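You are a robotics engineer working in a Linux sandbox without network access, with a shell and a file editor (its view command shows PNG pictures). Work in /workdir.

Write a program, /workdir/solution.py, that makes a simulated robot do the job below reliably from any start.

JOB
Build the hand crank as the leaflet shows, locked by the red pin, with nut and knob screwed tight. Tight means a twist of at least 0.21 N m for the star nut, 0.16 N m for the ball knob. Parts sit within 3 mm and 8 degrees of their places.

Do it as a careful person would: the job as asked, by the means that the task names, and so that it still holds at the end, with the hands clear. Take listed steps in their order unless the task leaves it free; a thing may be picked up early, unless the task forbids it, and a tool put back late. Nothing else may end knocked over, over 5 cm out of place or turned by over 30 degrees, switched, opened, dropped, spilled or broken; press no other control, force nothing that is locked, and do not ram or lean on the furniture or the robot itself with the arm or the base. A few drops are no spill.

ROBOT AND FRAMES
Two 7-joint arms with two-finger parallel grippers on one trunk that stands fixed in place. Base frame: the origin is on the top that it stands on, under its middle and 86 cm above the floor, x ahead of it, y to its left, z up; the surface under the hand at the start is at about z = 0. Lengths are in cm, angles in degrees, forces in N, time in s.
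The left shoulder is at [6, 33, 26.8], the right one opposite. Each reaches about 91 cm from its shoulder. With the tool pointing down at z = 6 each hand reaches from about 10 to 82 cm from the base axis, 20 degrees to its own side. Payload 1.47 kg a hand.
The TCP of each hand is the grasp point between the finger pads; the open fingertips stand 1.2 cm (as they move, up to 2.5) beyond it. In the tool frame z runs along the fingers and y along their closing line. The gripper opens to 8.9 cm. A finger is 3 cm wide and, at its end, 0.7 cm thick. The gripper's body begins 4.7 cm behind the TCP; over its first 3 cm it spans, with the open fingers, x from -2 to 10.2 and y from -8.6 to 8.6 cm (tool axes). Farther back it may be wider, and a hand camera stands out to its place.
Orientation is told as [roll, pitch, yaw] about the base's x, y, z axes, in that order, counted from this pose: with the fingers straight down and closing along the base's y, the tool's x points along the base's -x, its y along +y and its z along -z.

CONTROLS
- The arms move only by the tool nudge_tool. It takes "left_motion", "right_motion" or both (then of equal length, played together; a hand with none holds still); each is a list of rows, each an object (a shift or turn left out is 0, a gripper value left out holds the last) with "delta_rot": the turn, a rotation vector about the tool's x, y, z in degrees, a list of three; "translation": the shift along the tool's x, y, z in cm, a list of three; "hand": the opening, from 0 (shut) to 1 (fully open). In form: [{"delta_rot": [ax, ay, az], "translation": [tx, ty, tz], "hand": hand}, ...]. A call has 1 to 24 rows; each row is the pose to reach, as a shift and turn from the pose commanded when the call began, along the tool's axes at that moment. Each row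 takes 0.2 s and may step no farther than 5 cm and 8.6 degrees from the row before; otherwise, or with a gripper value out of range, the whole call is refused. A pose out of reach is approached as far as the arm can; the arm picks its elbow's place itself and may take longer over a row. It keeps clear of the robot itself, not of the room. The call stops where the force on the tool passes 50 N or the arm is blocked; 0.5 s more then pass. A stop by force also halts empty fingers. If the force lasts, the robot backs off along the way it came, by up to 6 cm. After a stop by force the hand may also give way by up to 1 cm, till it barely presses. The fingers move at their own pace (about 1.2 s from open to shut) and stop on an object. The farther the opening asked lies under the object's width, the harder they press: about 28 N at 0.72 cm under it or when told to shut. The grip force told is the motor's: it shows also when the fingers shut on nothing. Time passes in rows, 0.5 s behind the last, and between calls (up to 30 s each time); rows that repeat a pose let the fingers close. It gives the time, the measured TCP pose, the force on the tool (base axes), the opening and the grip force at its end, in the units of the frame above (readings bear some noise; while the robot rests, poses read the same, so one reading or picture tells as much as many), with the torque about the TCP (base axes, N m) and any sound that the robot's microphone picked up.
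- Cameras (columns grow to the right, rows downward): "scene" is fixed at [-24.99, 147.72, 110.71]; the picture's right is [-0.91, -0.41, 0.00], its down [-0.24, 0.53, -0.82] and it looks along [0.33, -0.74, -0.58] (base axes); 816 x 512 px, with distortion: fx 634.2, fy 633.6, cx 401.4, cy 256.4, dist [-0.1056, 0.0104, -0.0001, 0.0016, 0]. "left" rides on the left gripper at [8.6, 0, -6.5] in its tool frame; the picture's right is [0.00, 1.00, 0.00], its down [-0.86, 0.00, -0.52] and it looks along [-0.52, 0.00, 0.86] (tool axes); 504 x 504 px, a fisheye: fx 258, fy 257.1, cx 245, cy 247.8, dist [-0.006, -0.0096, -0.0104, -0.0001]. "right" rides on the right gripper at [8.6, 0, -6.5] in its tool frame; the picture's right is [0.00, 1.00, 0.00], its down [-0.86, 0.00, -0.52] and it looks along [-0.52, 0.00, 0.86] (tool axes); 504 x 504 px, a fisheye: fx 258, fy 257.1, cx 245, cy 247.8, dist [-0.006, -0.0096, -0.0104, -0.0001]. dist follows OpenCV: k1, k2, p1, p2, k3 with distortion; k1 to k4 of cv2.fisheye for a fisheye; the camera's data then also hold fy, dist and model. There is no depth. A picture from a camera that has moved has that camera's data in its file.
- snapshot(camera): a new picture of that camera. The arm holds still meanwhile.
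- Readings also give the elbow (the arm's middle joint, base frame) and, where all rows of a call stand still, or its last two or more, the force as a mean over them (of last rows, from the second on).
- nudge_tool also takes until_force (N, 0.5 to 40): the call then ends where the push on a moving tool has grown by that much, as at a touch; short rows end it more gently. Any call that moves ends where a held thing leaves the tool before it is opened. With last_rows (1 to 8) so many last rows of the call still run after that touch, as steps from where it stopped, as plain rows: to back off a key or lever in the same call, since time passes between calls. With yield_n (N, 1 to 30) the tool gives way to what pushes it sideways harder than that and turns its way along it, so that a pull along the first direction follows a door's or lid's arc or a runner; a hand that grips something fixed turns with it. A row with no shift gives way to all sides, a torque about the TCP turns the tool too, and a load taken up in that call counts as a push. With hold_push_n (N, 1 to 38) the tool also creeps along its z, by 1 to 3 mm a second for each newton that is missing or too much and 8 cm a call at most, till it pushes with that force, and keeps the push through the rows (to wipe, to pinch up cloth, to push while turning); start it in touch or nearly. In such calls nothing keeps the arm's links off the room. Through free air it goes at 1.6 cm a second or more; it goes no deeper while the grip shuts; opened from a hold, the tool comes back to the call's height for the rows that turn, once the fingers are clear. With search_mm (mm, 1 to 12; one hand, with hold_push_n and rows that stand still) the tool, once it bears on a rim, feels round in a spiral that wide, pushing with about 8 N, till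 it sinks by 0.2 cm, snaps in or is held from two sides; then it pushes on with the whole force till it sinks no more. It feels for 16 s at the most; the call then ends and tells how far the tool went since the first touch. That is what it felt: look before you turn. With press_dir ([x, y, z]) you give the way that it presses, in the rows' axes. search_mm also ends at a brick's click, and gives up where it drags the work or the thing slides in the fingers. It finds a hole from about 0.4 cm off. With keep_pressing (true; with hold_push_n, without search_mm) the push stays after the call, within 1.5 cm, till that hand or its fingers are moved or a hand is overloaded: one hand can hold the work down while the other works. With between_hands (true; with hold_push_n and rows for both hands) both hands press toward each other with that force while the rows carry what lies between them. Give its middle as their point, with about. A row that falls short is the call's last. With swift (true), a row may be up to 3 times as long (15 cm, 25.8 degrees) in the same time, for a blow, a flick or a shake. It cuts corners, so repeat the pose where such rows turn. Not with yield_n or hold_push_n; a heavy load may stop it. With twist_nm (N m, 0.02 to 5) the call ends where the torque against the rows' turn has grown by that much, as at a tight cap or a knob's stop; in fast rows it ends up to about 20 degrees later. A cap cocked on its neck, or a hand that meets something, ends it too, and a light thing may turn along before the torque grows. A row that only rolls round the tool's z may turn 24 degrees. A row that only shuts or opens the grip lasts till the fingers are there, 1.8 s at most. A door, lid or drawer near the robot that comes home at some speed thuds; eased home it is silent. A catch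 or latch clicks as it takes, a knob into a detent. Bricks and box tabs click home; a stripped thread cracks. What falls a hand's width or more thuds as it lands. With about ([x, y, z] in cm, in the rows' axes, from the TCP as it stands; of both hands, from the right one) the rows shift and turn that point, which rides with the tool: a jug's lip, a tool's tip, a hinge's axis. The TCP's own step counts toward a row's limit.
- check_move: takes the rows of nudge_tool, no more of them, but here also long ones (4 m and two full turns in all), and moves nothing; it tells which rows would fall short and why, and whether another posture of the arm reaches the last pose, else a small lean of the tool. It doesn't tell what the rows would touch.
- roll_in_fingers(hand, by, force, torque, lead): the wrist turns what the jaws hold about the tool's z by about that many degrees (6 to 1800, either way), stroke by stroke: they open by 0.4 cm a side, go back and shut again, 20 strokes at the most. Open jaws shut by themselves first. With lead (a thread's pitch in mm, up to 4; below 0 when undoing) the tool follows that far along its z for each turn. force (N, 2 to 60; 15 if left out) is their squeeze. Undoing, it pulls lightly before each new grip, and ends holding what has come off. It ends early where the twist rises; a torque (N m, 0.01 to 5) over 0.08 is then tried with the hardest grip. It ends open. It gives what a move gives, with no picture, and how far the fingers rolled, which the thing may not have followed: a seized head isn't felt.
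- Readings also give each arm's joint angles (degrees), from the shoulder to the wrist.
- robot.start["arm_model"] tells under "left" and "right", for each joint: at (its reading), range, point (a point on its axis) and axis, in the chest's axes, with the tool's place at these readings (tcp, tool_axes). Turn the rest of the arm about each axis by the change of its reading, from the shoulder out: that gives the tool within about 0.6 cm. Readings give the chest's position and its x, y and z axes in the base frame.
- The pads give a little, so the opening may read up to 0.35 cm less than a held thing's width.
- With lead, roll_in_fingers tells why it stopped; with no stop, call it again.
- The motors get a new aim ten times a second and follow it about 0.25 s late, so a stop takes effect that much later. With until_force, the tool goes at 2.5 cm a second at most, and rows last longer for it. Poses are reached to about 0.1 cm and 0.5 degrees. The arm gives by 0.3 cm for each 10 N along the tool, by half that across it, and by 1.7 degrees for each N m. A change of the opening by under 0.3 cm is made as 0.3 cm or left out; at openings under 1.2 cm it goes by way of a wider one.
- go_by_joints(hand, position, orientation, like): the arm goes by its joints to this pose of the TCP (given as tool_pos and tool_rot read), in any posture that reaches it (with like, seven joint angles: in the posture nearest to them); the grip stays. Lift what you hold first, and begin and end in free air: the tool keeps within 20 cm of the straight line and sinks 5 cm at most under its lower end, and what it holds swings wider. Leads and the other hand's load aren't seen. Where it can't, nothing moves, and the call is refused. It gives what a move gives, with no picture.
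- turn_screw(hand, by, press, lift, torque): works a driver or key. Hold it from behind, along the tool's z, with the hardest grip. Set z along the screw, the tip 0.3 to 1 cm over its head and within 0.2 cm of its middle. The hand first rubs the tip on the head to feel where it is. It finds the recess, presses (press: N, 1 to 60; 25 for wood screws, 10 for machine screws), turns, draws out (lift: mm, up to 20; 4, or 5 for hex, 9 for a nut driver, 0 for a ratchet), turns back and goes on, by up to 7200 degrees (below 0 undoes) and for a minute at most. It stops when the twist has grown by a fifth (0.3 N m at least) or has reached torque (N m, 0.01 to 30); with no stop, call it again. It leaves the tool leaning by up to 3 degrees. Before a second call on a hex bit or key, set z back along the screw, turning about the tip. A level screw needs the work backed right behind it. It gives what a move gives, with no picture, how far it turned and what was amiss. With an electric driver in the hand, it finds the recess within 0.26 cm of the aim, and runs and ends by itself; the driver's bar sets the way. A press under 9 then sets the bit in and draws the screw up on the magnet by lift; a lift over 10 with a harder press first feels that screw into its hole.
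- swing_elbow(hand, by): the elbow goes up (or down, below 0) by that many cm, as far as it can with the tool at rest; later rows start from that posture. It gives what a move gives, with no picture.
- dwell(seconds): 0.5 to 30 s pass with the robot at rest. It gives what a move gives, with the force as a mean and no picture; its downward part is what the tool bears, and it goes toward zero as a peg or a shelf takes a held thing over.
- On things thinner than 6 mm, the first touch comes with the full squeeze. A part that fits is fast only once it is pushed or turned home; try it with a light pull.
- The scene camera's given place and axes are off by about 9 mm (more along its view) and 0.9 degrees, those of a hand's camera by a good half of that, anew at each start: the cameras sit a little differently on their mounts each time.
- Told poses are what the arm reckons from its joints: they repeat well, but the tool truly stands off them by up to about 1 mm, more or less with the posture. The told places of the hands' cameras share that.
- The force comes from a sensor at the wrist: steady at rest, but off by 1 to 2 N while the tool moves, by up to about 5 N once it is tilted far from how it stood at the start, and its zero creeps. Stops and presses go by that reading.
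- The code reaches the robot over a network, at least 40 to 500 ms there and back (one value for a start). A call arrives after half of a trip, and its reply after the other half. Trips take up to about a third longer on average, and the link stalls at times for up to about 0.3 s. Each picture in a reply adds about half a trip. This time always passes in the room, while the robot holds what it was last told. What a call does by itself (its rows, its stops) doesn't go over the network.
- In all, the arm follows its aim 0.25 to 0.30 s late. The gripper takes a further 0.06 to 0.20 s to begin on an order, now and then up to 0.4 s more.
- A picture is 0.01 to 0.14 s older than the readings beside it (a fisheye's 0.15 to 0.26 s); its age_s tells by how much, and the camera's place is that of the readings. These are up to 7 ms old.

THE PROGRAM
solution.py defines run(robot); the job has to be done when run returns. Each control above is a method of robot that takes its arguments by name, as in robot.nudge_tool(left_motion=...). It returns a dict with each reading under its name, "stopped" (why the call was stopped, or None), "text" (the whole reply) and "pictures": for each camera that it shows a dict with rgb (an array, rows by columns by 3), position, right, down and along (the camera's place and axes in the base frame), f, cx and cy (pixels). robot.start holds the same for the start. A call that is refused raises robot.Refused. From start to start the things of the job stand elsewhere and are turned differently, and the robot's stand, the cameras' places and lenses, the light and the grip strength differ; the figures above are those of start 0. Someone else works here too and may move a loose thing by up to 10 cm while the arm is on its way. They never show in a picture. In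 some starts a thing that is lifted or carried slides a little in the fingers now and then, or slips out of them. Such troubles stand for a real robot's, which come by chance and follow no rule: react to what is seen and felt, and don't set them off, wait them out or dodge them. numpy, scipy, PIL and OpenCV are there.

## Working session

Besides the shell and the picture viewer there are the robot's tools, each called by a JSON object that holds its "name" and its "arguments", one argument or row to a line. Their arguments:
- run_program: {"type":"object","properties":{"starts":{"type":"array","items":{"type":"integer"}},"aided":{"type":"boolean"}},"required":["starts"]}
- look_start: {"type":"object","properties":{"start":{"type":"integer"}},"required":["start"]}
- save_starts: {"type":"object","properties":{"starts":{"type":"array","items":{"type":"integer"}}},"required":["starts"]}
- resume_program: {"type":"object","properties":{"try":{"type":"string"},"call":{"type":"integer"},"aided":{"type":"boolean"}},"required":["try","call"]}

Start 0 reads:
clock: 0.0
left_tool_pos: [37.27, 43.02, 38.04]
left_tool_rot: [0.0, 0.0, 0.1]
left_contact_force: [0.0, 0.0, 0.0]
left_wrist_torque: [0.0, 0.0, 0.0]
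left_finger_gap: 8.89
left_grasp_force: 0.0
left_joint angles: [-58.9, -33.2, 28.1, 117.6, 14.9, 92.3, 145.8]
left_elbow: [1.8, 21.31, 53.91]
right_tool_pos: [38.8, 5.48, 34.73]
right_tool_rot: [0.0, 0.0, 0.0]
right_contact_force: [0.0, 0.0, 0.0]
right_wrist_torque: [0.0, 0.0, 0.0]
right_finger_gap: 8.89
right_grasp_force: 0.1
right_joint angles: [42.3, 5.6, 7.8, 90.7, -0.8, 83.7, -129.9]
right_elbow: [11.5, -27.1, 55.51]
chest position: [0.01, -0.01, 26.82]
chest axes: [[1.0, 0.0004, 0.0], [-0.0004, 1.0, 0.0], [0.0, 0.0, 1.0]]
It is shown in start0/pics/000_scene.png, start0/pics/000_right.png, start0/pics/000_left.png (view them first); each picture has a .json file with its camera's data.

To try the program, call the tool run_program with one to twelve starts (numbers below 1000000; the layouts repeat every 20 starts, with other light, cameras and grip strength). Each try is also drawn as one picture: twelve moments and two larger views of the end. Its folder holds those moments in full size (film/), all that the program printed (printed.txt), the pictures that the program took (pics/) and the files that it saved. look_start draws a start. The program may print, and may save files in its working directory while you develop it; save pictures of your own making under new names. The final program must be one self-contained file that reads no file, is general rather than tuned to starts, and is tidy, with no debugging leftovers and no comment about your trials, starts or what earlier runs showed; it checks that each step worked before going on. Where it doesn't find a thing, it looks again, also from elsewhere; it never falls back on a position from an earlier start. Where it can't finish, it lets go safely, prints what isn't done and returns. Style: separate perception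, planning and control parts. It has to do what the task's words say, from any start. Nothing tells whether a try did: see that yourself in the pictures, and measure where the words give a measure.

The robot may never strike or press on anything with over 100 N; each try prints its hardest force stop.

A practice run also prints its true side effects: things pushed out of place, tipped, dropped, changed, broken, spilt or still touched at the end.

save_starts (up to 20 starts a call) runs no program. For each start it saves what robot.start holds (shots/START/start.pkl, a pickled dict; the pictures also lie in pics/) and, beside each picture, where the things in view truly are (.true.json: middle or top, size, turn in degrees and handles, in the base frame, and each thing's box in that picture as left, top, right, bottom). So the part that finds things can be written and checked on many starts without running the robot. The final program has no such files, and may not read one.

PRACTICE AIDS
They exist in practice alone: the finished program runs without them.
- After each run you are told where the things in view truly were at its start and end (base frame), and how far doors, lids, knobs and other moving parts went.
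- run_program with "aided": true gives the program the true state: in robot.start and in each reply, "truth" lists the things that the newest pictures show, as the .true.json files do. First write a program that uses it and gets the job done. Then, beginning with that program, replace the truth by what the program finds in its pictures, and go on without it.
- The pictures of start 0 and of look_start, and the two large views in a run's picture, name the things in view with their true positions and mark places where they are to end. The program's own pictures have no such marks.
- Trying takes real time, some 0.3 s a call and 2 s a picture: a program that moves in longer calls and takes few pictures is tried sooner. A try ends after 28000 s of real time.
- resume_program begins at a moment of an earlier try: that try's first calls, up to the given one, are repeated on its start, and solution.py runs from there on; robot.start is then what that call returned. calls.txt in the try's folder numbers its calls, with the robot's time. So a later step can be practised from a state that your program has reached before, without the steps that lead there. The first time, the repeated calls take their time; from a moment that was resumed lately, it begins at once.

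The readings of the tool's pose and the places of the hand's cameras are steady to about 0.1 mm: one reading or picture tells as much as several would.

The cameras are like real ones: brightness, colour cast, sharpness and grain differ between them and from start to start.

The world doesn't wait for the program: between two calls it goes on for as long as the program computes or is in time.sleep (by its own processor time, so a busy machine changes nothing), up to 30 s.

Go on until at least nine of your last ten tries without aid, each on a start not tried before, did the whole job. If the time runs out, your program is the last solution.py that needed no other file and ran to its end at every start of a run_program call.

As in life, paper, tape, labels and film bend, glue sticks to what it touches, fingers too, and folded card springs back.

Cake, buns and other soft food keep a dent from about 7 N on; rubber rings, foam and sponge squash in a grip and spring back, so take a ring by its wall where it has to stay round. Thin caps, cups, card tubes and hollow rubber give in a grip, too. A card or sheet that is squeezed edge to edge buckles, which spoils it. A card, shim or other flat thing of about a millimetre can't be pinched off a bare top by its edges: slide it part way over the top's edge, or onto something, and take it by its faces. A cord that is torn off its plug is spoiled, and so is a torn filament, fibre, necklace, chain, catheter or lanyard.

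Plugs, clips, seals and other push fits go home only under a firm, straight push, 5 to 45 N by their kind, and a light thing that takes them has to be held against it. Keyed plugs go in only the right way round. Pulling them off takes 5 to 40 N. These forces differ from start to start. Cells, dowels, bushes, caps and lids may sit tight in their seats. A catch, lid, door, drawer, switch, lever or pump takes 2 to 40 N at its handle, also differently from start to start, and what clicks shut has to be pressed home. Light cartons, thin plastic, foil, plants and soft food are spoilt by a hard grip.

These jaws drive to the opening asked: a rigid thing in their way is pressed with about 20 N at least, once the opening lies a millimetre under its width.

```bash
cd /workdir; ls -laR . | head -50; for f in start0/pics/*.json; do echo $f; cat $f; echo; done; nproc; free -g; python3 -V
```

```text
.:
total 16
drwxr-xr-x  4 agent agent 4096 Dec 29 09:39 .
drwxr-xr-x 22 root  root  4096 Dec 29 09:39 ..
drwxr-xr-x  2 agent agent 4096 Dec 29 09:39 pics
drwxr-xr-x  3 agent agent 4096 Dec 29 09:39 start0

./pics:
total 8
drwxr-xr-x 2 agent agent 4096 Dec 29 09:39 .
drwxr-xr-x 4 agent agent 4096 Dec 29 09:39 ..

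./start0:
total 12
drwxr-xr-x 3 agent agent 4096 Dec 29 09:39 .
drwxr-xr-x 4 agent agent 4096 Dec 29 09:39 ..
drwxr-xr-x 2 agent agent 4096 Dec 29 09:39 pics

./start0/pics:
total 1388
drwxr-xr-x 2 agent agent   4096 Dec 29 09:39 .
drwxr-xr-x 3 agent agent   4096 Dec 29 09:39 ..
-rw-r--r-- 1 agent agent    270 Jan  1  1970 000_left.json
-rw-r--r-- 1 agent agent 377501 Jan  1  1970 000_left.png
-rw-r--r-- 1 agent agent    271 Jan  1  1970 000_right.json
-rw-r--r-- 1 agent agent 376432 Jan  1  1970 000_right.png
-rw-r--r-- 1 agent agent    277 Jan  1  1970 000_scene.json
-rw-r--r-- 1 agent agent 642981 Jan  1  1970 000_scene.png
start0/pics/000_left.json
{"position": [28.55, 42.99, 44.48], "right": [-0.0009, 1.0, 0.0004], "down": [0.8562, 0.0005, 0.5167], "along": [0.5167, 0.0008, -0.8562], "f": 258.0, "cx": 245.0, "cy": 247.8, "fy": 257.1, "dist": [-0.006, -0.0096, -0.0104, -0.0001], "model": "fisheye", "age_s": 0.176}
start0/pics/000_right.json
{"position": [30.15, 5.37, 41.31], "right": [-0.0004, 1.0, -0.0004], "down": [0.8562, 0.0005, 0.5167], "along": [0.5167, -0.0001, -0.8562], "f": 258.0, "cx": 245.0, "cy": 247.8, "fy": 257.1, "dist": [-0.006, -0.0096, -0.0104, -0.0001], "model": "fisheye", "age_s": 0.204}
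start0/pics/000_scene.json
{"position": [-24.99, 147.72, 110.71], "right": [-0.9122, -0.4097, 0.0], "down": [-0.2373, 0.5284, -0.8152], "along": [0.334, -0.7436, -0.5792], "f": 634.2, "cx": 401.4, "cy": 256.4, "fy": 633.6, "dist": [-0.1056, 0.0104, -0.0001, 0.0016, 0], "model": "radial", "age_s": 0.082}
2
               total        used        free      shared  buff/cache   available
Mem:               3           0           3           0           0           3
Swap:              0           0           0
Python 3.13.15
```

View /workdir/start0/pics/000_scene.png

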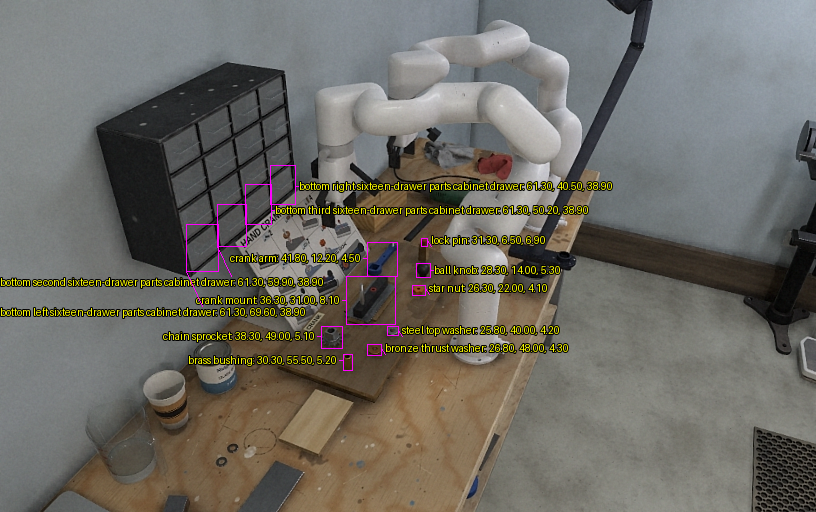

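View /workdir/start0/pics/000_right.png

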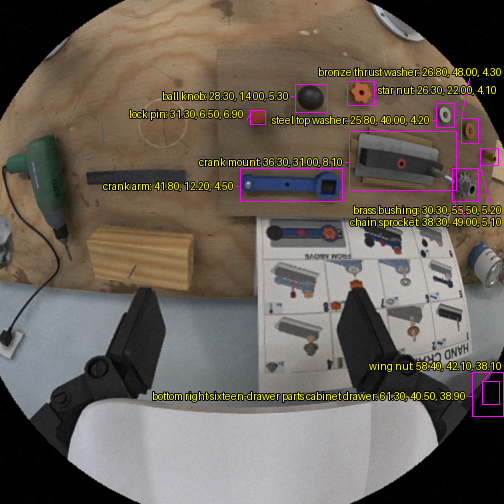

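View /workdir/start0/pics/000_left.png

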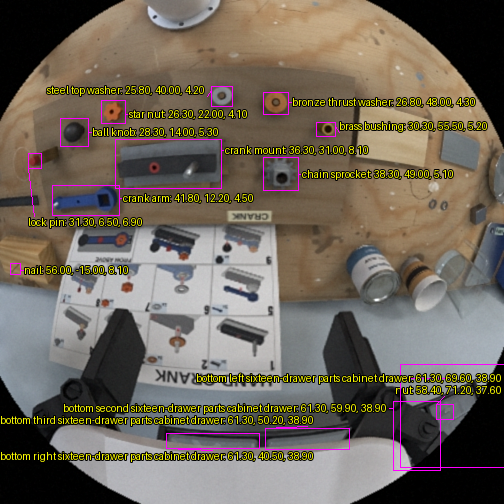

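{"name": "save_starts", "arguments": {
  "starts": [0,1,2,3,4,5,6,7,8,9,10,11,12,13,14,15,16,17,18,19]
}}

```text
shots/0: start.pkl, pics/000_scene.true.json, pics/000_right.true.json, pics/000_left.true.json
shots/1: start.pkl, pics/000_scene.true.json, pics/000_right.true.json, pics/000_left.true.json
shots/2: start.pkl, pics/000_scene.true.json, pics/000_right.true.json, pics/000_left.true.json
shots/3: start.pkl, pics/000_scene.true.json, pics/000_right.true.json, pics/000_left.true.json
shots/4: start.pkl, pics/000_scene.true.json, pics/000_right.true.json, pics/000_left.true.json
shots/5: start.pkl, pics/000_scene.true.json, pics/000_right.true.json, pics/000_left.true.json
shots/6: start.pkl, pics/000_scene.true.json, pics/000_right.true.json, pics/000_left.true.json
shots/7: start.pkl, pics/000_scene.true.json, pics/000_right.true.json, pics/000_left.true.json
shots/8: start.pkl, pics/000_scene.true.json, pics/000_right.true.json, pics/000_left.true.json
shots/9: start.pkl, pics/000_scene.true.json, pics/000_right.true.json, pics/000_left.true.json
shots/10: start.pkl, pics/000_scene.true.json, pics/000_right.true.json, pics/000_left.true.json
shots/11: start.pkl, pics/000_scene.true.json, pics/000_right.true.json, pics/000_left.true.json
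shots/12: start.pkl, pics/000_scene.true.json, pics/000_right.true.json, pics/000_left.true.json
shots/13: start.pkl, pics/000_scene.true.json, pics/000_right.true.json, pics/000_left.true.json
shots/14: start.pkl, pics/000_scene.true.json, pics/000_right.true.json, pics/000_left.true.json
shots/15: start.pkl, pics/000_scene.true.json, pics/000_right.true.json, pics/000_left.true.json
shots/16: start.pkl, pics/000_scene.true.json, pics/000_right.true.json, pics/000_left.true.json
shots/17: start.pkl, pics/000_scene.true.json, pics/000_right.true.json, pics/000_left.true.json
shots/18: start.pkl, pics/000_scene.true.json, pics/000_right.true.json, pics/000_left.true.json
shots/19: start.pkl, pics/000_scene.true.json, pics/000_right.true.json, pics/000_left.true.json
```

```bash
cd /workdir; ls shots/0 shots/0/pics; cat shots/0/pics/000_scene.true.json; echo; cat shots/0/pics/000_right.true.json; echo; python3 -c "
import pickle,pprint
d=pickle.load(open('shots/0/start.pkl','rb'))
for k,v in d.items():
    if k=='pictures':
        for c,p in v.items(): print(c,{a:(b if a!='rgb' else b.shape) for a,b in p.items()})
    else: print(k,repr(v))
"; pip list 2>/dev/null
```

```text
shots/0:
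pics
start.pkl

shots/0/pics:
000_left.json
000_left.png
000_left.true.json
000_right.json
000_right.png
000_right.true.json
000_scene.json
000_scene.png
000_scene.true.json
{"time_s": 0.0, "things": [{"name": "bronze thrust washer", "centre": [26.8, 48.0, 4.3], "size": [3.4, 3.4, 0.4], "yaw": -90.0, "tilt": 0, "foot_top_z": [4.1, 4.5], "box": [367, 344, 381, 355]}, {"name": "brass bushing", "centre": [30.3, 55.5, 5.2], "size": [1.8, 1.8, 3.8], "yaw": -90.0, "tilt": 0, "foot_top_z": [3.3, 7.1], "box": [343, 354, 352, 370]}, {"name": "chain sprocket", "centre": [38.3, 49.0, 5.1], "size": [5.3, 5.3, 3.7], "yaw": -90.0, "tilt": 0, "foot_top_z": [3.3, 7.0], "box": [321, 326, 342, 348]}, {"name": "crank arm", "centre": [41.8, 12.2, 4.5], "size": [16.0, 4.4, 2.5], "yaw": -90.0, "tilt": 0, "foot_top_z": [3.3, 5.8], "box": [367, 242, 397, 276]}, {"name": "steel top washer", "centre": [25.8, 40.0, 4.2], "size": [3.0, 3.0, 0.3], "yaw": -90.0, "tilt": 0, "foot_top_z": [4.1, 4.4], "box": [387, 326, 398, 335]}, {"name": "lock pin", "centre": [31.3, 6.5, 6.9], "size": [1.8, 1.8, 6.8], "yaw": -90.0, "tilt": 0, "foot_top_z": [3.5, 10.3], "box": [421, 238, 427, 246]}, {"name": "star nut", "centre": [26.3, 22.0, 4.1], "size": [3.1, 3.1, 1.6], "yaw": -90.0, "tilt": 0, "foot_top_z": [3.3, 4.9], "box": [412, 285, 425, 295]}, {"name": "ball knob", "centre": [28.3, 14.0, 5.3], "size": [3.8, 3.8, 4.2], "yaw": -90.0, "tilt": 0, "foot_top_z": [3.3, 7.4], "box": [416, 263, 430, 277]}, {"name": "wing nut", "centre": [58.4, 42.1, 38.1], "size": [3.8, 1.2, 1.9], "yaw": 102.0, "tilt": 0, "foot_top_z": [37.2, 39.1]}, {"name": "bottom right sixteen-drawer parts cabinet drawer", "centre": [61.3, 40.5, 38.9], "handles": [[53.0, 40.5, 40.4]], "moves": "slides", "axis": [-1.0, 0.0, 0.0], "now": 0.0, "shut_open":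 [0.0, 12.5], "box": [270, 165, 295, 204]}, {"name": "bottom third sixteen-drawer parts cabinet drawer", "centre": [61.3, 50.2, 38.9], "handles": [[53.0, 50.2, 40.4]], "moves": "slides", "axis": [-1.0, 0.0, 0.0], "now": 0.0, "shut_open": [0.0, 12.5], "box": [245, 184, 271, 224]}, {"name": "bottom second sixteen-drawer parts cabinet drawer", "centre": [61.3, 59.9, 38.9], "handles": [[53.0, 59.9, 40.4]], "moves": "slides", "axis": [-1.0, 0.0, 0.0], "now": 0.0, "shut_open": [0.0, 12.5], "box": [217, 204, 246, 246]}, {"name": "nut", "centre": [58.4, 71.2, 37.6], "size": [1.9, 1.6, 0.8], "yaw": 102.0, "tilt": 0, "foot_top_z": [37.2, 38.0]}, {"name": "crank mount", "centre": [36.3, 31.0, 8.1], "size": [17.0, 7.0, 9.7], "yaw": -90.0, "tilt": 0, "foot_top_z": [3.3, 12.9], "box": [346, 276, 395, 324]}, {"name": "bottom left sixteen-drawer parts cabinet drawer", "centre": [61.3, 69.6, 38.9], "handles": [[53.0, 69.6, 40.4]], "moves": "slides", "axis": [-1.0, 0.0, 0.0], "now": 0.0, "shut_open": [0.0, 12.5], "box": [186, 224, 218, 271]}, {"name": "nail", "centre": [56.0, -15.0, 8.1], "moves": "slides", "axis": [0.0, 0.0, -1.0], "now": 0.0, "shut_open": [0.0, 3.6]}]}
{"time_s": 0.0, "things": [{"name": "bronze thrust washer", "centre": [26.8, 48.0, 4.3], "size": [3.4, 3.4, 0.4], "yaw": -90.0, "tilt": 0, "foot_top_z": [4.1, 4.5], "box": [461, 118, 478, 143]}, {"name": "brass bushing", "centre": [30.3, 55.5, 5.2], "size": [1.8, 1.8, 3.8], "yaw": -90.0, "tilt": 0, "foot_top_z": [3.3, 7.1], "box": [480, 148, 498, 165]}, {"name": "chain sprocket", "centre": [38.3, 49.0, 5.1], "size": [5.3, 5.3, 3.7], "yaw": -90.0, "tilt": 0, "foot_top_z": [3.3, 7.0], "box": [452, 168, 478, 201]}, {"name": "crank arm", "centre": [41.8, 12.2, 4.5], "size": [16.0, 4.4, 2.5], "yaw": -90.0, "tilt": 0, "foot_top_z":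 [3.3, 5.8], "box": [240, 168, 342, 201]}, {"name": "steel top washer", "centre": [25.8, 40.0, 4.2], "size": [3.0, 3.0, 0.3], "yaw": -90.0, "tilt": 0, "foot_top_z": [4.1, 4.4], "box": [436, 103, 454, 127]}, {"name": "lock pin", "centre": [31.3, 6.5, 6.9], "size": [1.8, 1.8, 6.8], "yaw": -90.0, "tilt": 0, "foot_top_z": [3.5, 10.3], "box": [250, 110, 265, 124]}, {"name": "star nut", "centre": [26.3, 22.0, 4.1], "size": [3.1, 3.1, 1.6], "yaw": -90.0, "tilt": 0, "foot_top_z": [3.3, 4.9], "box": [347, 81, 374, 105]}, {"name": "ball knob", "centre": [28.3, 14.0, 5.3], "size": [3.8, 3.8, 4.2], "yaw": -90.0, "tilt": 0, "foot_top_z": [3.3, 7.4], "box": [295, 84, 327, 112]}, {"name": "wing nut", "centre": [58.4, 42.1, 38.1], "size": [3.8, 1.2, 1.9], "yaw": 102.0, "tilt": 0, "foot_top_z": [37.2, 39.1], "box": [482, 381, 499, 404]}, {"name": "bottom right sixteen-drawer parts cabinet drawer", "centre": [61.3, 40.5, 38.9], "handles": [[53.0, 40.5, 40.4]], "moves": "slides", "axis": [-1.0, 0.0, 0.0], "now": 0.0, "shut_open": [0.0, 12.5], "box": [472, 372, 503, 416]}, {"name": "bottom third sixteen-drawer parts cabinet drawer", "centre": [61.3, 50.2, 38.9], "handles": [[53.0, 50.2, 40.4]], "moves": "slides", "axis": [-1.0, 0.0, 0.0], "now": 0.0, "shut_open": [0.0, 12.5]}, {"name": "bottom second sixteen-drawer parts cabinet drawer", "centre": [61.3, 59.9, 38.9], "handles": [[53.0, 59.9, 40.4]], "moves": "slides", "axis": [-1.0, 0.0, 0.0], "now": 0.0, "shut_open": [0.0, 12.5]}, {"name": "nut", "centre": [58.4, 71.2, 37.6], "size": [1.9, 1.6, 0.8], "yaw": 102.0, "tilt": 0, "foot_top_z": [37.2, 38.0]}, {"name": "crank mount", "centre": [36.3, 31.0, 8.1], "size": [17.0, 7.0, 9.7], "yaw": -90.0, "tilt": 0, "foot_top_z": [3.3, 12.9], "box": [349, 131, 456, 190]}, {"name": "bottom left sixteen-drawer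 parts cabinet drawer", "centre": [61.3, 69.6, 38.9], "handles": [[53.0, 69.6, 40.4]], "moves": "slides", "axis": [-1.0, 0.0, 0.0], "now": 0.0, "shut_open": [0.0, 12.5]}, {"name": "nail", "centre": [56.0, -15.0, 8.1], "moves": "slides", "axis": [0.0, 0.0, -1.0], "now": 0.0, "shut_open": [0.0, 3.6]}]}
stopped None
text 'clock: 0.0\nleft_tool_pos: [37.27, 43.02, 38.04]\nleft_tool_rot: [0.0, 0.0, 0.1]\nleft_contact_force: [0.0, 0.0, 0.0]\nleft_wrist_torque: [0.0, 0.0, 0.0]\nleft_finger_gap: 8.89\nleft_grasp_force: 0.0\nleft_joint angles: [-58.9, -33.2, 28.1, 117.6, 14.9, 92.3, 145.8]\nleft_elbow: [1.8, 21.31, 53.91]\nright_tool_pos: [38.8, 5.48, 34.73]\nright_tool_rot: [0.0, 0.0, 0.0]\nright_contact_force: [0.0, 0.0, 0.0]\nright_wrist_torque: [0.0, 0.0, 0.0]\nright_finger_gap: 8.89\nright_grasp_force: 0.1\nright_joint angles: [42.3, 5.6, 7.8, 90.7, -0.8, 83.7, -129.9]\nright_elbow: [11.5, -27.1, 55.51]\nchest position: [0.01, -0.01, 26.82]\nchest axes: [[1.0, 0.0004, 0.0], [-0.0004, 1.0, 0.0], [0.0, 0.0, 1.0]]'
clock 0.0
left_tool_pos [37.27, 43.02, 38.04]
left_tool_rot [0.0, 0.0, 0.1]
left_contact_force [0.0, 0.0, 0.0]
left_wrist_torque [0.0, 0.0, 0.0]
left_finger_gap 8.89
left_grasp_force 0.0
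left_joint angles [-58.9, -33.2, 28.1, 117.6, 14.9, 92.3, 145.8]
left_elbow [1.8, 21.31, 53.91]
right_tool_pos [38.8, 5.48, 34.73]
right_tool_rot [0.0, 0.0, 0.0]
right_contact_force [0.0, 0.0, 0.0]
right_wrist_torque [0.0, 0.0, 0.0]
right_finger_gap 8.89
right_grasp_force 0.1
right_joint angles [42.3, 5.6, 7.8, 90.7, -0.8, 83.7, -129.9]
right_elbow [11.5, -27.1, 55.51]
chest position [0.01, -0.01, 26.82]
chest axes [[1.0, 0.0004, 0.0], [-0.0004, 1.0, 0.0], [0.0, 0.0, 1.0]]
scene {'position': array([-24.99, 147.72, 110.71]), 'right': array([-0.9122, -0.4097,  0.    ]), 'down': array([-0.2373,  0.5284, -0.8152]), 'along': array([ 0.334 , -0.7436, -0.5792]), 'f': 634.2, 'cx': 401.4, 'cy': 256.4, 'fy': 633.6, 'dist': array([-1.056e-01,  1.040e-02, -1.000e-04,  1.600e-03,  0.000e+00]), 'model': 'radial', 'age_s': 0.082, 'rgb': (512, 816, 3)}
right {'position': array([30.15,  5.37, 41.31]), 'right': array([-4.e-04,  1.e+00, -4.e-04]), 'down': array([8.562e-01, 5.000e-04, 5.167e-01]), 'along': array([ 5.167e-01, -1.000e-04, -8.562e-01]), 'f': 258.0, 'cx': 245.0, 'cy': 247.8, 'fy': 257.1, 'dist': array([-0.006 , -0.0096, -0.0104, -0.0001]), 'model': 'fisheye', 'age_s': 0.204, 'rgb': (504, 504, 3)}
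left {'position': array([28.55, 42.99, 44.48]), 'right': array([-9.e-04,  1.e+00,  4.e-04]), 'down': array([8.562e-01, 5.000e-04, 5.167e-01]), 'along': array([ 5.167e-01,  8.000e-04, -8.562e-01]), 'f': 258.0, 'cx': 245.0, 'cy': 247.8, 'fy': 257.1, 'dist': array([-0.006 , -0.0096, -0.0104, -0.0001]), 'model': 'fisheye', 'age_s': 0.176, 'rgb': (504, 504, 3)}
arm_model {'left': {'at': [-58.88, -33.2, 28.05, 117.57, 14.91, 92.32, 145.82], 'range': [[-175.0, 175.0], [-116.0, 118.0], [-175.0, 175.0], [-3.0, 181.0], [-175.0, 175.0], [-95.0, 178.0], [-175.0, 175.0]], 'point': [[6.0, 33.0, 0.0], [6.0, 33.0, 0.0], [-2.29, 19.27, 24.52], [1.83, 21.31, 27.06], [30.99, 38.73, 35.95], [30.99, 38.73, 35.95], [37.28, 43.01, 26.25]], 'axis': [[0.0, 0.0, -1.0], [-0.8561, 0.5168, 0.0], [0.283, 0.4687, -0.8368], [-0.5521, 0.793, 0.2575], [-0.8262, -0.5619, -0.041], [-0.5624, 0.8269, 0.0004], [-0.0003, -0.0007, 1.0]], 'slides': [False, False, False, False, False, False, False], 'tcp': [37.28, 43.02, 11.27], 'tool_axes': [[-1.0, -0.0007, -0.0003], [-0.0007, 1.0, 0.0006], [0.0003, 0.0007, -1.0]]}, 'right': {'at': [42.3, 5.55, 7.75, 90.75, -0.75, 83.74, -129.91], 'range': [[-175.0, 175.0], [-116.0, 118.0], [-175.0, 175.0], [-3.0, 181.0], [-175.0, 175.0], [-95.0, 178.0], [-175.0, 175.0]], 'point': [[6.0, -33.0, 0.0], [6.0, -33.0, 0.0], [8.1, -31.09, 29.17], [11.45, -27.08, 28.66], [33.91, -0.38, 32.64], [33.91, -0.38, 32.64], [38.78, 5.45, 22.94]], 'axis': [[0.0, 0.0, 1.0], [-0.6731, 0.7396, 0.0], [0.0716, 0.0651, 0.9953], [-0.7662, 0.6425, 0.0131], [0.6376, 0.7626, -0.1088], [-0.7672, 0.6414, 0.0], [0.0001, 0.0001, -1.0]], 'slides': [False, False, False, False, False, False, False], 'tcp': [38.78, 5.45, 7.96], 'tool_axes': [[-1.0, -0.0001, -0.0001], [-0.0001, 1.0, 0.0001], [0.0001, 0.0001, -1.0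]]}}
```

```bash
cd /workdir; mkdir -p v; cat > mont.py <<'E'
import pickle,numpy as np,cv2,json
from PIL import Image
for cam in ['scene','left','right']:
  for g in range(0,20,6):
    ims=[]
    for s in range(g,min(g+6,20)):
        d=pickle.load(open(f'shots/{s}/start.pkl','rb'))
        im=d['pictures'][cam]['rgb'].copy()
        cv2.putText(im,str(s),(5,30),0,1,(255,255,0),2)
        ims.append(im)
    while len(ims)<6: ims.append(ims[0]*0)
    n=2 if cam=='scene' else 3
    M=np.vstack([np.hstack(ims[i:i+n]) for i in range(0,6,n)])
    Image.fromarray(M).save(f'v/m_{cam}_{g}.png')
for s in range(20):
    d=pickle.load(open(f'shots/{s}/start.pkl','rb'))
    print(s,d['left_tool_pos'],d['left_tool_rot'],d['right_tool_pos'],d['right_tool_rot'],d['pictures']['scene']['position'])
    T={}
    for cam in ['scene','left','right']:
        for t in json.load(open(f'shots/{s}/pics/000_{cam}.true.json'))['things']: T[t['name']]=t
    for n,t in sorted(T.items()):
        if any(k in n for k in ['washer','bush','sprock','crank','pin','star','knob']): print('    ',n,t['centre'],t.get('size'),t.get('yaw'),t.get('foot_top_z'))
E
python3 mont.py
```

```text
0 [37.27, 43.02, 38.04] [0.0, 0.0, 0.1] [38.8, 5.48, 34.73] [0.0, 0.0, 0.0] [-24.99 147.72 110.71]
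     ball knob [28.3, 14.0, 5.3] [3.8, 3.8, 4.2] -90.0 [3.3, 7.4]
     brass bushing [30.3, 55.5, 5.2] [1.8, 1.8, 3.8] -90.0 [3.3, 7.1]
     bronze thrust washer [26.8, 48.0, 4.3] [3.4, 3.4, 0.4] -90.0 [4.1, 4.5]
     chain sprocket [38.3, 49.0, 5.1] [5.3, 5.3, 3.7] -90.0 [3.3, 7.0]
     crank arm [41.8, 12.2, 4.5] [16.0, 4.4, 2.5] -90.0 [3.3, 5.8]
     crank mount [36.3, 31.0, 8.1] [17.0, 7.0, 9.7] -90.0 [3.3, 12.9]
     lock pin [31.3, 6.5, 6.9] [1.8, 1.8, 6.8] -90.0 [3.5, 10.3]
     star nut [26.3, 22.0, 4.1] [3.1, 3.1, 1.6] -90.0 [3.3, 4.9]
     steel top washer [25.8, 40.0, 4.2] [3.0, 3.0, 0.3] -90.0 [4.1, 4.4]
1 [29.31, 45.5, 30.2] [0.0, 0.0, 0.0] [38.89, 5.07, 35.47] [0.1, 0.0, 0.0] [ 4.84 17.7  99.67]
     ball knob [28.3, 4.0, 5.3] [3.8, 3.8, 4.2] -90.0 [3.3, 7.4]
     brass bushing [30.3, 45.5, 5.2] [1.8, 1.8, 3.8] -90.0 [3.3, 7.1]
     bronze thrust washer [26.8, 38.0, 4.3] [3.4, 3.4, 0.4] -90.0 [4.1, 4.5]
     chain sprocket [38.3, 39.0, 5.1] [5.3, 5.3, 3.7] -90.0 [3.3, 7.0]
     crank arm [41.8, 2.2, 4.5] [16.0, 4.4, 2.5] -90.0 [3.3, 5.8]
     crank leaflet [58.0, 18.0, 13.0] [42.0, 20.2, 26.0] -90.0 [0.0, 26.0]
     crank mount [36.3, 21.0, 8.1] [17.0, 7.0, 9.7] -90.0 [3.3, 12.9]
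     crank parts board [34.3, 21.0, 4.3] [60.0, 27.0, 8.6] -90.0 [0.0, 8.7]
     lock pin [31.3, -3.5, 6.9] [1.8, 1.8, 6.8] -90.0 [3.5, 10.3]
     star nut [26.3, 12.0, 4.1] [3.1, 3.1, 1.6] -90.0 [3.3, 4.9]
     steel top washer [25.8, 30.0, 4.2] [3.0, 3.0, 0.3] -90.0 [4.1, 4.4]
2 [6.74, 73.03, 32.49] [0.0, 0.1, 0.1] [31.79, 3.64, 37.45] [0.0, 0.0, 0.1] [  1.2   58.6  102.57]
     ball knob [28.3, 14.0, 5.3] [3.8, 3.8, 4.2] -90.0 [3.3, 7.4]
     brass bushing [30.3, 55.5, 5.2] [1.8, 1.8, 3.8] -90.0 [3.3, 7.1]
     bronze thrust washer [26.8, 48.0, 4.3] [3.4, 3.4, 0.4] -90.0 [4.1, 4.5]
     chain sprocket [38.3, 49.0, 5.1] [5.3, 5.3, 3.7] -90.0 [3.3, 7.0]
     crank arm [41.8, 12.2, 4.5] [16.0, 4.4, 2.5] -90.0 [3.3, 5.8]
     crank mount [36.3, 31.0, 8.1] [17.0, 7.0, 9.7] -90.0 [3.3, 12.9]
     crank parts board [34.3, 31.0, 4.3] [60.0, 27.0, 8.6] -90.0 [0.0, 8.7]
     lock pin [31.3, 6.5, 6.9] [1.8, 1.8, 6.8] -90.0 [3.5, 10.3]
     star nut [26.3, 22.0, 4.1] [3.1, 3.1, 1.6] -90.0 [3.3, 4.9]
     steel top washer [25.8, 40.0, 4.2] [3.0, 3.0, 0.3] -90.0 [4.1, 4.4]
3 [36.83, 49.86, 38.13] [0.0, 0.0, 0.1] [38.74, 5.85, 33.17] [0.1, 0.0, 0.0] [  8.55  13.89 101.4 ]
     ball knob [28.3, 4.0, 5.3] [3.8, 3.8, 4.2] -90.0 [3.3, 7.4]
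     brass bushing [30.3, 45.5, 5.2] [1.8, 1.8, 3.8] -90.0 [3.3, 7.1]
     bronze thrust washer [26.8, 38.0, 4.3] [3.4, 3.4, 0.4] -90.0 [4.1, 4.5]
     chain sprocket [38.3, 39.0, 5.1] [5.3, 5.3, 3.7] -90.0 [3.3, 7.0]
     crank arm [41.8, 2.2, 4.5] [16.0, 4.4, 2.5] -90.0 [3.3, 5.8]
     crank leaflet [58.0, 18.0, 13.0] [42.0, 20.2, 26.0] -90.0 [0.0, 26.0]
     crank mount [36.3, 21.0, 8.1] [17.0, 7.0, 9.7] -90.0 [3.3, 12.9]
     crank parts board [34.3, 21.0, 4.3] [60.0, 27.0, 8.6] -90.0 [0.0, 8.7]
     lock pin [31.3, -3.5, 6.9] [1.8, 1.8, 6.8] -90.0 [3.5, 10.3]
     star nut [26.3, 12.0, 4.1] [3.1, 3.1, 1.6] -90.0 [3.3, 4.9]
     steel top washer [25.8, 30.0, 4.2] [3.0, 3.0, 0.3] -90.0 [4.1, 4.4]
4 [43.43, 47.55, 33.92] [0.0, 0.0, 0.0] [31.64, 5.25, 38.63] [0.1, -0.1, 0.0] [ 2.02 72.82 79.44]
     ball knob [28.3, 4.0, 5.3] [3.8, 3.8, 4.2] -90.0 [3.3, 7.4]
     brass bushing [30.3, 45.5, 5.2] [1.8, 1.8, 3.8] -90.0 [3.3, 7.1]
     bronze thrust washer [26.8, 38.0, 4.3] [3.4, 3.4, 0.4] -90.0 [4.1, 4.5]
     chain sprocket [38.3, 39.0, 5.1] [5.3, 5.3, 3.7] -90.0 [3.3, 7.0]
     crank arm [41.8, 2.2, 4.5] [16.0, 4.4, 2.5] -90.0 [3.3, 5.8]
     lock pin [31.3, -3.5, 6.9] [1.8, 1.8, 6.8] -90.0 [3.5, 10.3]
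     star nut [26.3, 12.0, 4.1] [3.1, 3.1, 1.6] -90.0 [3.3, 4.9]
     steel top washer [25.8, 30.0, 4.2] [3.0, 3.0, 0.3] -90.0 [4.1, 4.4]
5 [31.33, 45.7, 37.73] [0.0, -0.1, 0.0] [39.02, 3.25, 35.07] [0.0, 0.0, 0.0] [ 5.74 13.21 99.61]
     ball knob [28.3, 4.0, 5.3] [3.8, 3.8, 4.2] -90.0 [3.3, 7.4]
     brass bushing [30.3, 45.5, 5.2] [1.8, 1.8, 3.8] -90.0 [3.3, 7.1]
     bronze thrust washer [26.8, 38.0, 4.3] [3.4, 3.4, 0.4] -90.0 [4.1, 4.5]
     chain sprocket [38.3, 39.0, 5.1] [5.3, 5.3, 3.7] -90.0 [3.3, 7.0]
     crank arm [41.8, 2.2, 4.5] [16.0, 4.4, 2.5] -90.0 [3.3, 5.8]
     crank leaflet [58.0, 18.0, 13.0] [42.0, 20.2, 26.0] -90.0 [0.0, 26.0]
     crank mount [36.3, 21.0, 8.1] [17.0, 7.0, 9.7] -90.0 [3.3, 12.9]
     crank parts board [34.3, 21.0, 4.3] [60.0, 27.0, 8.6] -90.0 [0.0, 8.7]
     lock pin [31.3, -3.5, 6.9] [1.8, 1.8, 6.8] -90.0 [3.5, 10.3]
     star nut [26.3, 12.0, 4.1] [3.1, 3.1, 1.6] -90.0 [3.3, 4.9]
     steel top washer [25.8, 30.0, 4.2] [3.0, 3.0, 0.3] -90.0 [4.1, 4.4]
6 [6.88, 73.03, 34.74] [0.0, 0.0, 0.0] [46.18, 2.65, 29.37] [0.1, 0.0, 0.0] [  2.54  56.59 102.89]
     ball knob [28.3, 14.0, 5.3] [3.8, 3.8, 4.2] -90.0 [3.3, 7.4]
     block with a started nail [56.0, -15.0, 3.2] [20.0, 8.9, 6.4] 83.0 [0.0, 6.4]
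     brass bushing [30.3, 55.5, 5.2] [1.8, 1.8, 3.8] -90.0 [3.3, 7.1]
     bronze thrust washer [26.8, 48.0, 4.3] [3.4, 3.4, 0.4] -90.0 [4.1, 4.5]
     chain sprocket [38.3, 49.0, 5.1] [5.3, 5.3, 3.7] -90.0 [3.3, 7.0]
     crank arm [41.8, 12.2, 4.5] [16.0, 4.4, 2.5] -90.0 [3.3, 5.8]
     crank leaflet [58.0, 28.0, 13.0] [42.0, 20.2, 26.0] -90.0 [0.0, 26.0]
     crank mount [36.3, 31.0, 8.1] [17.0, 7.0, 9.7] -90.0 [3.3, 12.9]
     crank parts board [34.3, 31.0, 4.3] [60.0, 27.0, 8.6] -90.0 [0.0, 8.7]
     lock pin [31.3, 6.5, 6.9] [1.8, 1.8, 6.8] -90.0 [3.5, 10.3]
     star nut [26.3, 22.0, 4.1] [3.1, 3.1, 1.6] -90.0 [3.3, 4.9]
     steel top washer [25.8, 40.0, 4.2] [3.0, 3.0, 0.3] -90.0 [4.1, 4.4]
7 [37.74, 51.78, 30.41] [0.0, 0.0, 0.0] [38.6, 6.71, 31.95] [0.0, 0.0, 0.0] [-1.14  4.03 99.21]
     ball knob [23.3, 4.0, 5.3] [3.8, 3.8, 4.2] -90.0 [3.3, 7.4]
     brass bushing [25.3, 45.5, 5.2] [1.8, 1.8, 3.8] -90.0 [3.3, 7.1]
     bronze thrust washer [21.8, 38.0, 4.3] [3.4, 3.4, 0.4] -90.0 [4.1, 4.5]
     chain sprocket [33.3, 39.0, 5.1] [5.3, 5.3, 3.7] -90.0 [3.3, 7.0]
     crank arm [36.8, 2.2, 4.5] [16.0, 4.4, 2.5] -90.0 [3.3, 5.8]
     crank leaflet [53.0, 18.0, 13.0] [42.0, 20.2, 26.0] -90.0 [0.0, 26.0]
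     crank mount [31.3, 21.0, 8.1] [17.0, 7.0, 9.7] -90.0 [3.3, 12.9]
     crank parts board [29.3, 21.0, 4.3] [60.0, 27.0, 8.6] -90.0 [0.0, 8.7]
     lock pin [26.3, -3.5, 6.9] [1.8, 1.8, 6.8] -90.0 [3.5, 10.3]
     star nut [21.3, 12.0, 4.1] [3.1, 3.1, 1.6] -90.0 [3.3, 4.9]
     steel top washer [20.8, 30.0, 4.2] [3.0, 3.0, 0.3] -90.0 [4.1, 4.4]
8 [34.02, 52.04, 36.16] [0.0, 0.0, 0.0] [39.1, 2.43, 38.35] [0.0, 0.0, 0.0] [-0.83  4.8  98.08]
     ball knob [28.3, 4.0, 5.3] [3.8, 3.8, 4.2] -90.0 [3.3, 7.4]
     brass bushing [30.3, 45.5, 5.2] [1.8, 1.8, 3.8] -90.0 [3.3, 7.1]
     bronze thrust washer [26.8, 38.0, 4.3] [3.4, 3.4, 0.4] -90.0 [4.1, 4.5]
     chain sprocket [38.3, 39.0, 5.1] [5.3, 5.3, 3.7] -90.0 [3.3, 7.0]
     crank arm [41.8, 2.2, 4.5] [16.0, 4.4, 2.5] -90.0 [3.3, 5.8]
     crank leaflet [58.0, 18.0, 13.0] [42.0, 20.2, 26.0] -90.0 [0.0, 26.0]
     crank mount [36.3, 21.0, 8.1] [17.0, 7.0, 9.7] -90.0 [3.3, 12.9]
     lock pin [31.3, -3.5, 6.9] [1.8, 1.8, 6.8] -90.0 [3.5, 10.3]
     star nut [26.3, 12.0, 4.1] [3.1, 3.1, 1.6] -90.0 [3.3, 4.9]
     steel top washer [25.8, 30.0, 4.2] [3.0, 3.0, 0.3] -90.0 [4.1, 4.4]
9 [34.93, 46.03, 35.36] [0.1, 0.0, 0.0] [38.52, 7.06, 32.17] [0.0, 0.0, 0.0] [-30.84 -46.41  96.92]
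     ball knob [23.3, 9.0, 5.3] [3.8, 3.8, 4.2] -90.0 [3.3, 7.4]
     brass bushing [25.3, 50.5, 5.2] [1.8, 1.8, 3.8] -90.0 [3.3, 7.1]
     bronze thrust washer [21.8, 43.0, 4.3] [3.4, 3.4, 0.4] -90.0 [4.1, 4.5]
     chain sprocket [33.3, 44.0, 5.1] [5.3, 5.3, 3.7] -90.0 [3.3, 7.0]
     crank arm [36.8, 7.2, 4.5] [16.0, 4.4, 2.5] -90.0 [3.3, 5.8]
     crank leaflet [53.0, 23.0, 13.0] [42.0, 20.2, 26.0] -90.0 [0.0, 26.0]
     crank mount [31.3, 26.0, 8.1] [17.0, 7.0, 9.7] -90.0 [3.3, 12.9]
     crank parts board [29.3, 26.0, 4.3] [60.0, 27.0, 8.6] -90.0 [0.0, 8.7]
     lock pin [26.3, 1.5, 6.9] [1.8, 1.8, 6.8] -90.0 [3.5, 10.3]
     star nut [21.3, 17.0, 4.1] [3.1, 3.1, 1.6] -90.0 [3.3, 4.9]
     steel top washer [20.8, 35.0, 4.2] [3.0, 3.0, 0.3] -90.0 [4.1, 4.4]
10 [40.65, 46.82, 32.22] [0.0, 0.0, 0.1] [38.78, 5.52, 34.31] [-0.1, -0.1, 0.1] [ 5.74 -1.59 95.16]
     ball knob [28.3, 9.0, 5.3] [3.8, 3.8, 4.2] -90.0 [3.3, 7.4]
     brass bushing [30.3, 50.5, 5.2] [1.8, 1.8, 3.8] -90.0 [3.3, 7.1]
     bronze thrust washer [26.8, 43.0, 4.3] [3.4, 3.4, 0.4] -90.0 [4.1, 4.5]
     chain sprocket [38.3, 44.0, 5.1] [5.3, 5.3, 3.7] -90.0 [3.3, 7.0]
     crank arm [41.8, 7.2, 4.5] [16.0, 4.4, 2.5] -90.0 [3.3, 5.8]
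     crank leaflet [58.0, 23.0, 13.0] [42.0, 20.2, 26.0] -90.0 [0.0, 26.0]
     crank mount [36.3, 26.0, 8.1] [17.0, 7.0, 9.7] -90.0 [3.3, 12.9]
     crank parts board [34.3, 26.0, 4.3] [60.0, 27.0, 8.6] -90.0 [0.0, 8.7]
     lock pin [31.3, 1.5, 6.9] [1.8, 1.8, 6.8] -90.0 [3.5, 10.3]
     star nut [26.3, 17.0, 4.1] [3.1, 3.1, 1.6] -90.0 [3.3, 4.9]
     steel top washer [25.8, 35.0, 4.2] [3.0, 3.0, 0.3] -90.0 [4.1, 4.4]
11 [18.58, 71.02, 29.16] [0.0, 0.0, 0.0] [38.94, 4.26, 28.03] [0.0, 0.0, 0.0] [-11.   114.81  42.02]
     ball knob [23.3, 4.0, 5.3] [3.8, 3.8, 4.2] -90.0 [3.3, 7.4]
     brass bushing [25.3, 45.5, 5.2] [1.8, 1.8, 3.8] -90.0 [3.3, 7.1]
     bronze thrust washer [21.8, 38.0, 4.3] [3.4, 3.4, 0.4] -90.0 [4.1, 4.5]
     chain sprocket [33.3, 39.0, 5.1] [5.3, 5.3, 3.7] -90.0 [3.3, 7.0]
     crank arm [36.8, 2.2, 4.5] [16.0, 4.4, 2.5] -90.0 [3.3, 5.8]
     crank leaflet [53.0, 18.0, 13.0] [42.0, 20.2, 26.0] -90.0 [0.0, 26.0]
     crank mount [31.3, 21.0, 8.1] [17.0, 7.0, 9.7] -90.0 [3.3, 12.9]
     crank parts board [29.3, 21.0, 4.3] [60.0, 27.0, 8.6] -90.0 [0.0, 8.7]
     lock pin [26.3, -3.5, 6.9] [1.8, 1.8, 6.8] -90.0 [3.5, 10.3]
     star nut [21.3, 12.0, 4.1] [3.1, 3.1, 1.6] -90.0 [3.3, 4.9]
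     steel top washer [20.8, 30.0, 4.2] [3.0, 3.0, 0.3] -90.0 [4.1, 4.4]
     washer [38.0, 79.0, 0.1] [2.4, 2.4, 0.3] 90.0 [0.0, 0.3]
12 [40.62, 49.51, 30.39] [0.1, -0.1, -0.1] [46.28, 0.39, 29.2] [0.0, 0.0, 0.0] [ 3.42  5.83 98.88]
     ball knob [28.3, 4.0, 5.3] [3.8, 3.8, 4.2] -90.0 [3.3, 7.4]
     brass bushing [30.3, 45.5, 5.2] [1.8, 1.8, 3.8] -90.0 [3.3, 7.1]
     bronze thrust washer [26.8, 38.0, 4.3] [3.4, 3.4, 0.4] -90.0 [4.1, 4.5]
     chain sprocket [38.3, 39.0, 5.1] [5.3, 5.3, 3.7] -90.0 [3.3, 7.0]
     crank arm [41.8, 2.2, 4.5] [16.0, 4.4, 2.5] -90.0 [3.3, 5.8]
     crank leaflet [58.0, 18.0, 13.0] [42.0, 20.2, 26.0] -90.0 [0.0, 26.0]
     crank mount [36.3, 21.0, 8.1] [17.0, 7.0, 9.7] -90.0 [3.3, 12.9]
     lock pin [31.3, -3.5, 6.9] [1.8, 1.8, 6.8] -90.0 [3.5, 10.3]
     star nut [26.3, 12.0, 4.1] [3.1, 3.1, 1.6] -90.0 [3.3, 4.9]
     steel top washer [25.8, 30.0, 4.2] [3.0, 3.0, 0.3] -90.0 [4.1, 4.4]
13 [38.44, 52.9, 35.43] [0.0, 0.0, 0.0] [46.28, 1.29, 32.48] [0.0, 0.0, 0.0] [ 5.04 17.97 99.41]
     ball knob [28.3, 14.0, 5.3] [3.8, 3.8, 4.2] -90.0 [3.3, 7.4]
     block with a started nail [56.0, -15.0, 3.2] [20.0, 8.9, 6.4] 83.0 [0.0, 6.4]
     brass bushing [30.3, 55.5, 5.2] [1.8, 1.8, 3.8] -90.0 [3.3, 7.1]
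     bronze thrust washer [26.8, 48.0, 4.3] [3.4, 3.4, 0.4] -90.0 [4.1, 4.5]
     chain sprocket [38.3, 49.0, 5.1] [5.3, 5.3, 3.7] -90.0 [3.3, 7.0]
     crank arm [41.8, 12.2, 4.5] [16.0, 4.4, 2.5] -90.0 [3.3, 5.8]
     lock pin [31.3, 6.5, 6.9] [1.8, 1.8, 6.8] -90.0 [3.5, 10.3]
     star nut [26.3, 22.0, 4.1] [3.1, 3.1, 1.6] -90.0 [3.3, 4.9]
     steel top washer [25.8, 40.0, 4.2] [3.0, 3.0, 0.3] -90.0 [4.1, 4.4]
14 [39.93, 41.33, 38.7] [0.0, 0.0, 0.0] [46.27, 0.96, 35.39] [0.0, 0.0, 0.0] [ 7.9  -4.56 96.37]
     ball knob [28.3, 4.0, 5.3] [3.8, 3.8, 4.2] -90.0 [3.3, 7.4]
     brass bushing [30.3, 45.5, 5.2] [1.8, 1.8, 3.8] -90.0 [3.3, 7.1]
     bronze thrust washer [26.8, 38.0, 4.3] [3.4, 3.4, 0.4] -90.0 [4.1, 4.5]
     chain sprocket [38.3, 39.0, 5.1] [5.3, 5.3, 3.7] -90.0 [3.3, 7.0]
     crank arm [41.8, 2.2, 4.5] [16.0, 4.4, 2.5] -90.0 [3.3, 5.8]
     lock pin [31.3, -3.5, 6.9] [1.8, 1.8, 6.8] -90.0 [3.5, 10.3]
     star nut [26.3, 12.0, 4.1] [3.1, 3.1, 1.6] -90.0 [3.3, 4.9]
     steel top washer [25.8, 30.0, 4.2] [3.0, 3.0, 0.3] -90.0 [4.1, 4.4]
15 [33.89, 47.39, 34.96] [-0.1, 0.1, -0.1] [46.27, 0.54, 33.16] [0.0, 0.0, 0.0] [ 0.15  4.59 97.06]
     ball knob [28.3, 4.0, 5.3] [3.8, 3.8, 4.2] -90.0 [3.3, 7.4]
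     block with a started nail [56.0, -25.0, 3.2] [20.0, 8.9, 6.4] 83.0 [0.0, 6.4]
     brass bushing [30.3, 45.5, 5.2] [1.8, 1.8, 3.8] -90.0 [3.3, 7.1]
     bronze thrust washer [26.8, 38.0, 4.3] [3.4, 3.4, 0.4] -90.0 [4.1, 4.5]
     chain sprocket [38.3, 39.0, 5.1] [5.3, 5.3, 3.7] -90.0 [3.3, 7.0]
     crank arm [41.8, 2.2, 4.5] [16.0, 4.4, 2.5] -90.0 [3.3, 5.8]
     crank leaflet [58.0, 18.0, 13.0] [42.0, 20.2, 26.0] -90.0 [0.0, 26.0]
     crank mount [36.3, 21.0, 8.1] [17.0, 7.0, 9.7] -90.0 [3.3, 12.9]
     crank parts board [34.3, 21.0, 4.3] [60.0, 27.0, 8.6] -90.0 [0.0, 8.7]
     lock pin [31.3, -3.5, 6.9] [1.8, 1.8, 6.8] -90.0 [3.5, 10.3]
     star nut [26.3, 12.0, 4.1] [3.1, 3.1, 1.6] -90.0 [3.3, 4.9]
     steel top washer [25.8, 30.0, 4.2] [3.0, 3.0, 0.3] -90.0 [4.1, 4.4]
16 [38.28, 51.4, 32.38] [0.0, 0.0, 0.0] [38.31, 7.56, 33.12] [-0.1, 0.1, 0.1] [-2.16  4.41 97.36]
     ball knob [28.3, 4.0, 5.3] [3.8, 3.8, 4.2] -90.0 [3.3, 7.4]
     brass bushing [30.3, 45.5, 5.2] [1.8, 1.8, 3.8] -90.0 [3.3, 7.1]
     bronze thrust washer [26.8, 38.0, 4.3] [3.4, 3.4, 0.4] -90.0 [4.1, 4.5]
     chain sprocket [38.3, 39.0, 5.1] [5.3, 5.3, 3.7] -90.0 [3.3, 7.0]
     crank arm [41.8, 2.2, 4.5] [16.0, 4.4, 2.5] -90.0 [3.3, 5.8]
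     crank leaflet [58.0, 18.0, 13.0] [42.0, 20.2, 26.0] -90.0 [0.0, 26.0]
     crank mount [36.3, 21.0, 8.1] [17.0, 7.0, 9.7] -90.0 [3.3, 12.9]
     crank parts board [34.3, 21.0, 4.3] [60.0, 27.0, 8.6] -90.0 [0.0, 8.7]
     lock pin [31.3, -3.5, 6.9] [1.8, 1.8, 6.8] -90.0 [3.5, 10.3]
     star nut [26.3, 12.0, 4.1] [3.1, 3.1, 1.6] -90.0 [3.3, 4.9]
     steel top washer [25.8, 30.0, 4.2] [3.0, 3.0, 0.3] -90.0 [4.1, 4.4]
17 [41.05, 44.87, 35.48] [0.0, 0.0, 0.0] [45.59, 8.06, 28.2] [0.0, 0.0, 0.0] [  7.28  14.83 100.09]
     ball knob [28.3, 4.0, 5.3] [3.8, 3.8, 4.2] -90.0 [3.3, 7.4]
     brass bushing [30.3, 45.5, 5.2] [1.8, 1.8, 3.8] -90.0 [3.3, 7.1]
     bronze thrust washer [26.8, 38.0, 4.3] [3.4, 3.4, 0.4] -90.0 [4.1, 4.5]
     chain sprocket [38.3, 39.0, 5.1] [5.3, 5.3, 3.7] -90.0 [3.3, 7.0]
     crank arm [41.8, 2.2, 4.5] [16.0, 4.4, 2.5] -90.0 [3.3, 5.8]
     crank leaflet [58.0, 18.0, 13.0] [42.0, 20.2, 26.0] -90.0 [0.0, 26.0]
     crank mount [36.3, 21.0, 8.1] [17.0, 7.0, 9.7] -90.0 [3.3, 12.9]
     crank parts board [34.3, 21.0, 4.3] [60.0, 27.0, 8.6] -90.0 [0.0, 8.7]
     lock pin [31.3, -3.5, 6.9] [1.8, 1.8, 6.8] -90.0 [3.5, 10.3]
     star nut [26.3, 12.0, 4.1] [3.1, 3.1, 1.6] -90.0 [3.3, 4.9]
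     steel top washer [25.8, 30.0, 4.2] [3.0, 3.0, 0.3] -90.0 [4.1, 4.4]
18 [35.59, 39.81, 36.22] [0.0, -0.1, 0.1] [38.95, 4.16, 33.68] [-0.1, -0.2, 0.4] [ 0.81  1.79 97.72]
     ball knob [23.3, 4.0, 5.3] [3.8, 3.8, 4.2] -90.0 [3.3, 7.4]
     brass bushing [25.3, 45.5, 5.2] [1.8, 1.8, 3.8] -90.0 [3.3, 7.1]
     bronze thrust washer [21.8, 38.0, 4.3] [3.4, 3.4, 0.4] -90.0 [4.1, 4.5]
     chain sprocket [33.3, 39.0, 5.1] [5.3, 5.3, 3.7] -90.0 [3.3, 7.0]
     crank arm [36.8, 2.2, 4.5] [16.0, 4.4, 2.5] -90.0 [3.3, 5.8]
     crank leaflet [53.0, 18.0, 13.0] [42.0, 20.2, 26.0] -90.0 [0.0, 26.0]
     crank mount [31.3, 21.0, 8.1] [17.0, 7.0, 9.7] -90.0 [3.3, 12.9]
     crank parts board [29.3, 21.0, 4.3] [60.0, 27.0, 8.6] -90.0 [0.0, 8.7]
     lock pin [26.3, -3.5, 6.9] [1.8, 1.8, 6.8] -90.0 [3.5, 10.3]
     star nut [21.3, 12.0, 4.1] [3.1, 3.1, 1.6] -90.0 [3.3, 4.9]
     steel top washer [20.8, 30.0, 4.2] [3.0, 3.0, 0.3] -90.0 [4.1, 4.4]
19 [38.04, 51.62, 32.94] [0.1, -0.1, 0.0] [39.08, 1.97, 38.18] [-0.1, 0.0, 0.1] [ 4.56  2.93 99.06]
     ball knob [28.3, 4.0, 5.3] [3.8, 3.8, 4.2] -90.0 [3.3, 7.4]
     brass bushing [30.3, 45.5, 5.2] [1.8, 1.8, 3.8] -90.0 [3.3, 7.1]
     bronze thrust washer [26.8, 38.0, 4.3] [3.4, 3.4, 0.4] -90.0 [4.1, 4.5]
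     chain sprocket [38.3, 39.0, 5.1] [5.3, 5.3, 3.7] -90.0 [3.3, 7.0]
     crank arm [41.8, 2.2, 4.5] [16.0, 4.4, 2.5] -90.0 [3.3, 5.8]
     crank mount [36.3, 21.0, 8.1] [17.0, 7.0, 9.7] -90.0 [3.3, 12.9]
     lock pin [31.3, -3.5, 6.9] [1.8, 1.8, 6.8] -90.0 [3.5, 10.3]
     star nut [26.3, 12.0, 4.1] [3.1, 3.1, 1.6] -90.0 [3.3, 4.9]
     steel top washer [25.8, 30.0, 4.2] [3.0, 3.0, 0.3] -90.0 [4.1, 4.4]
```

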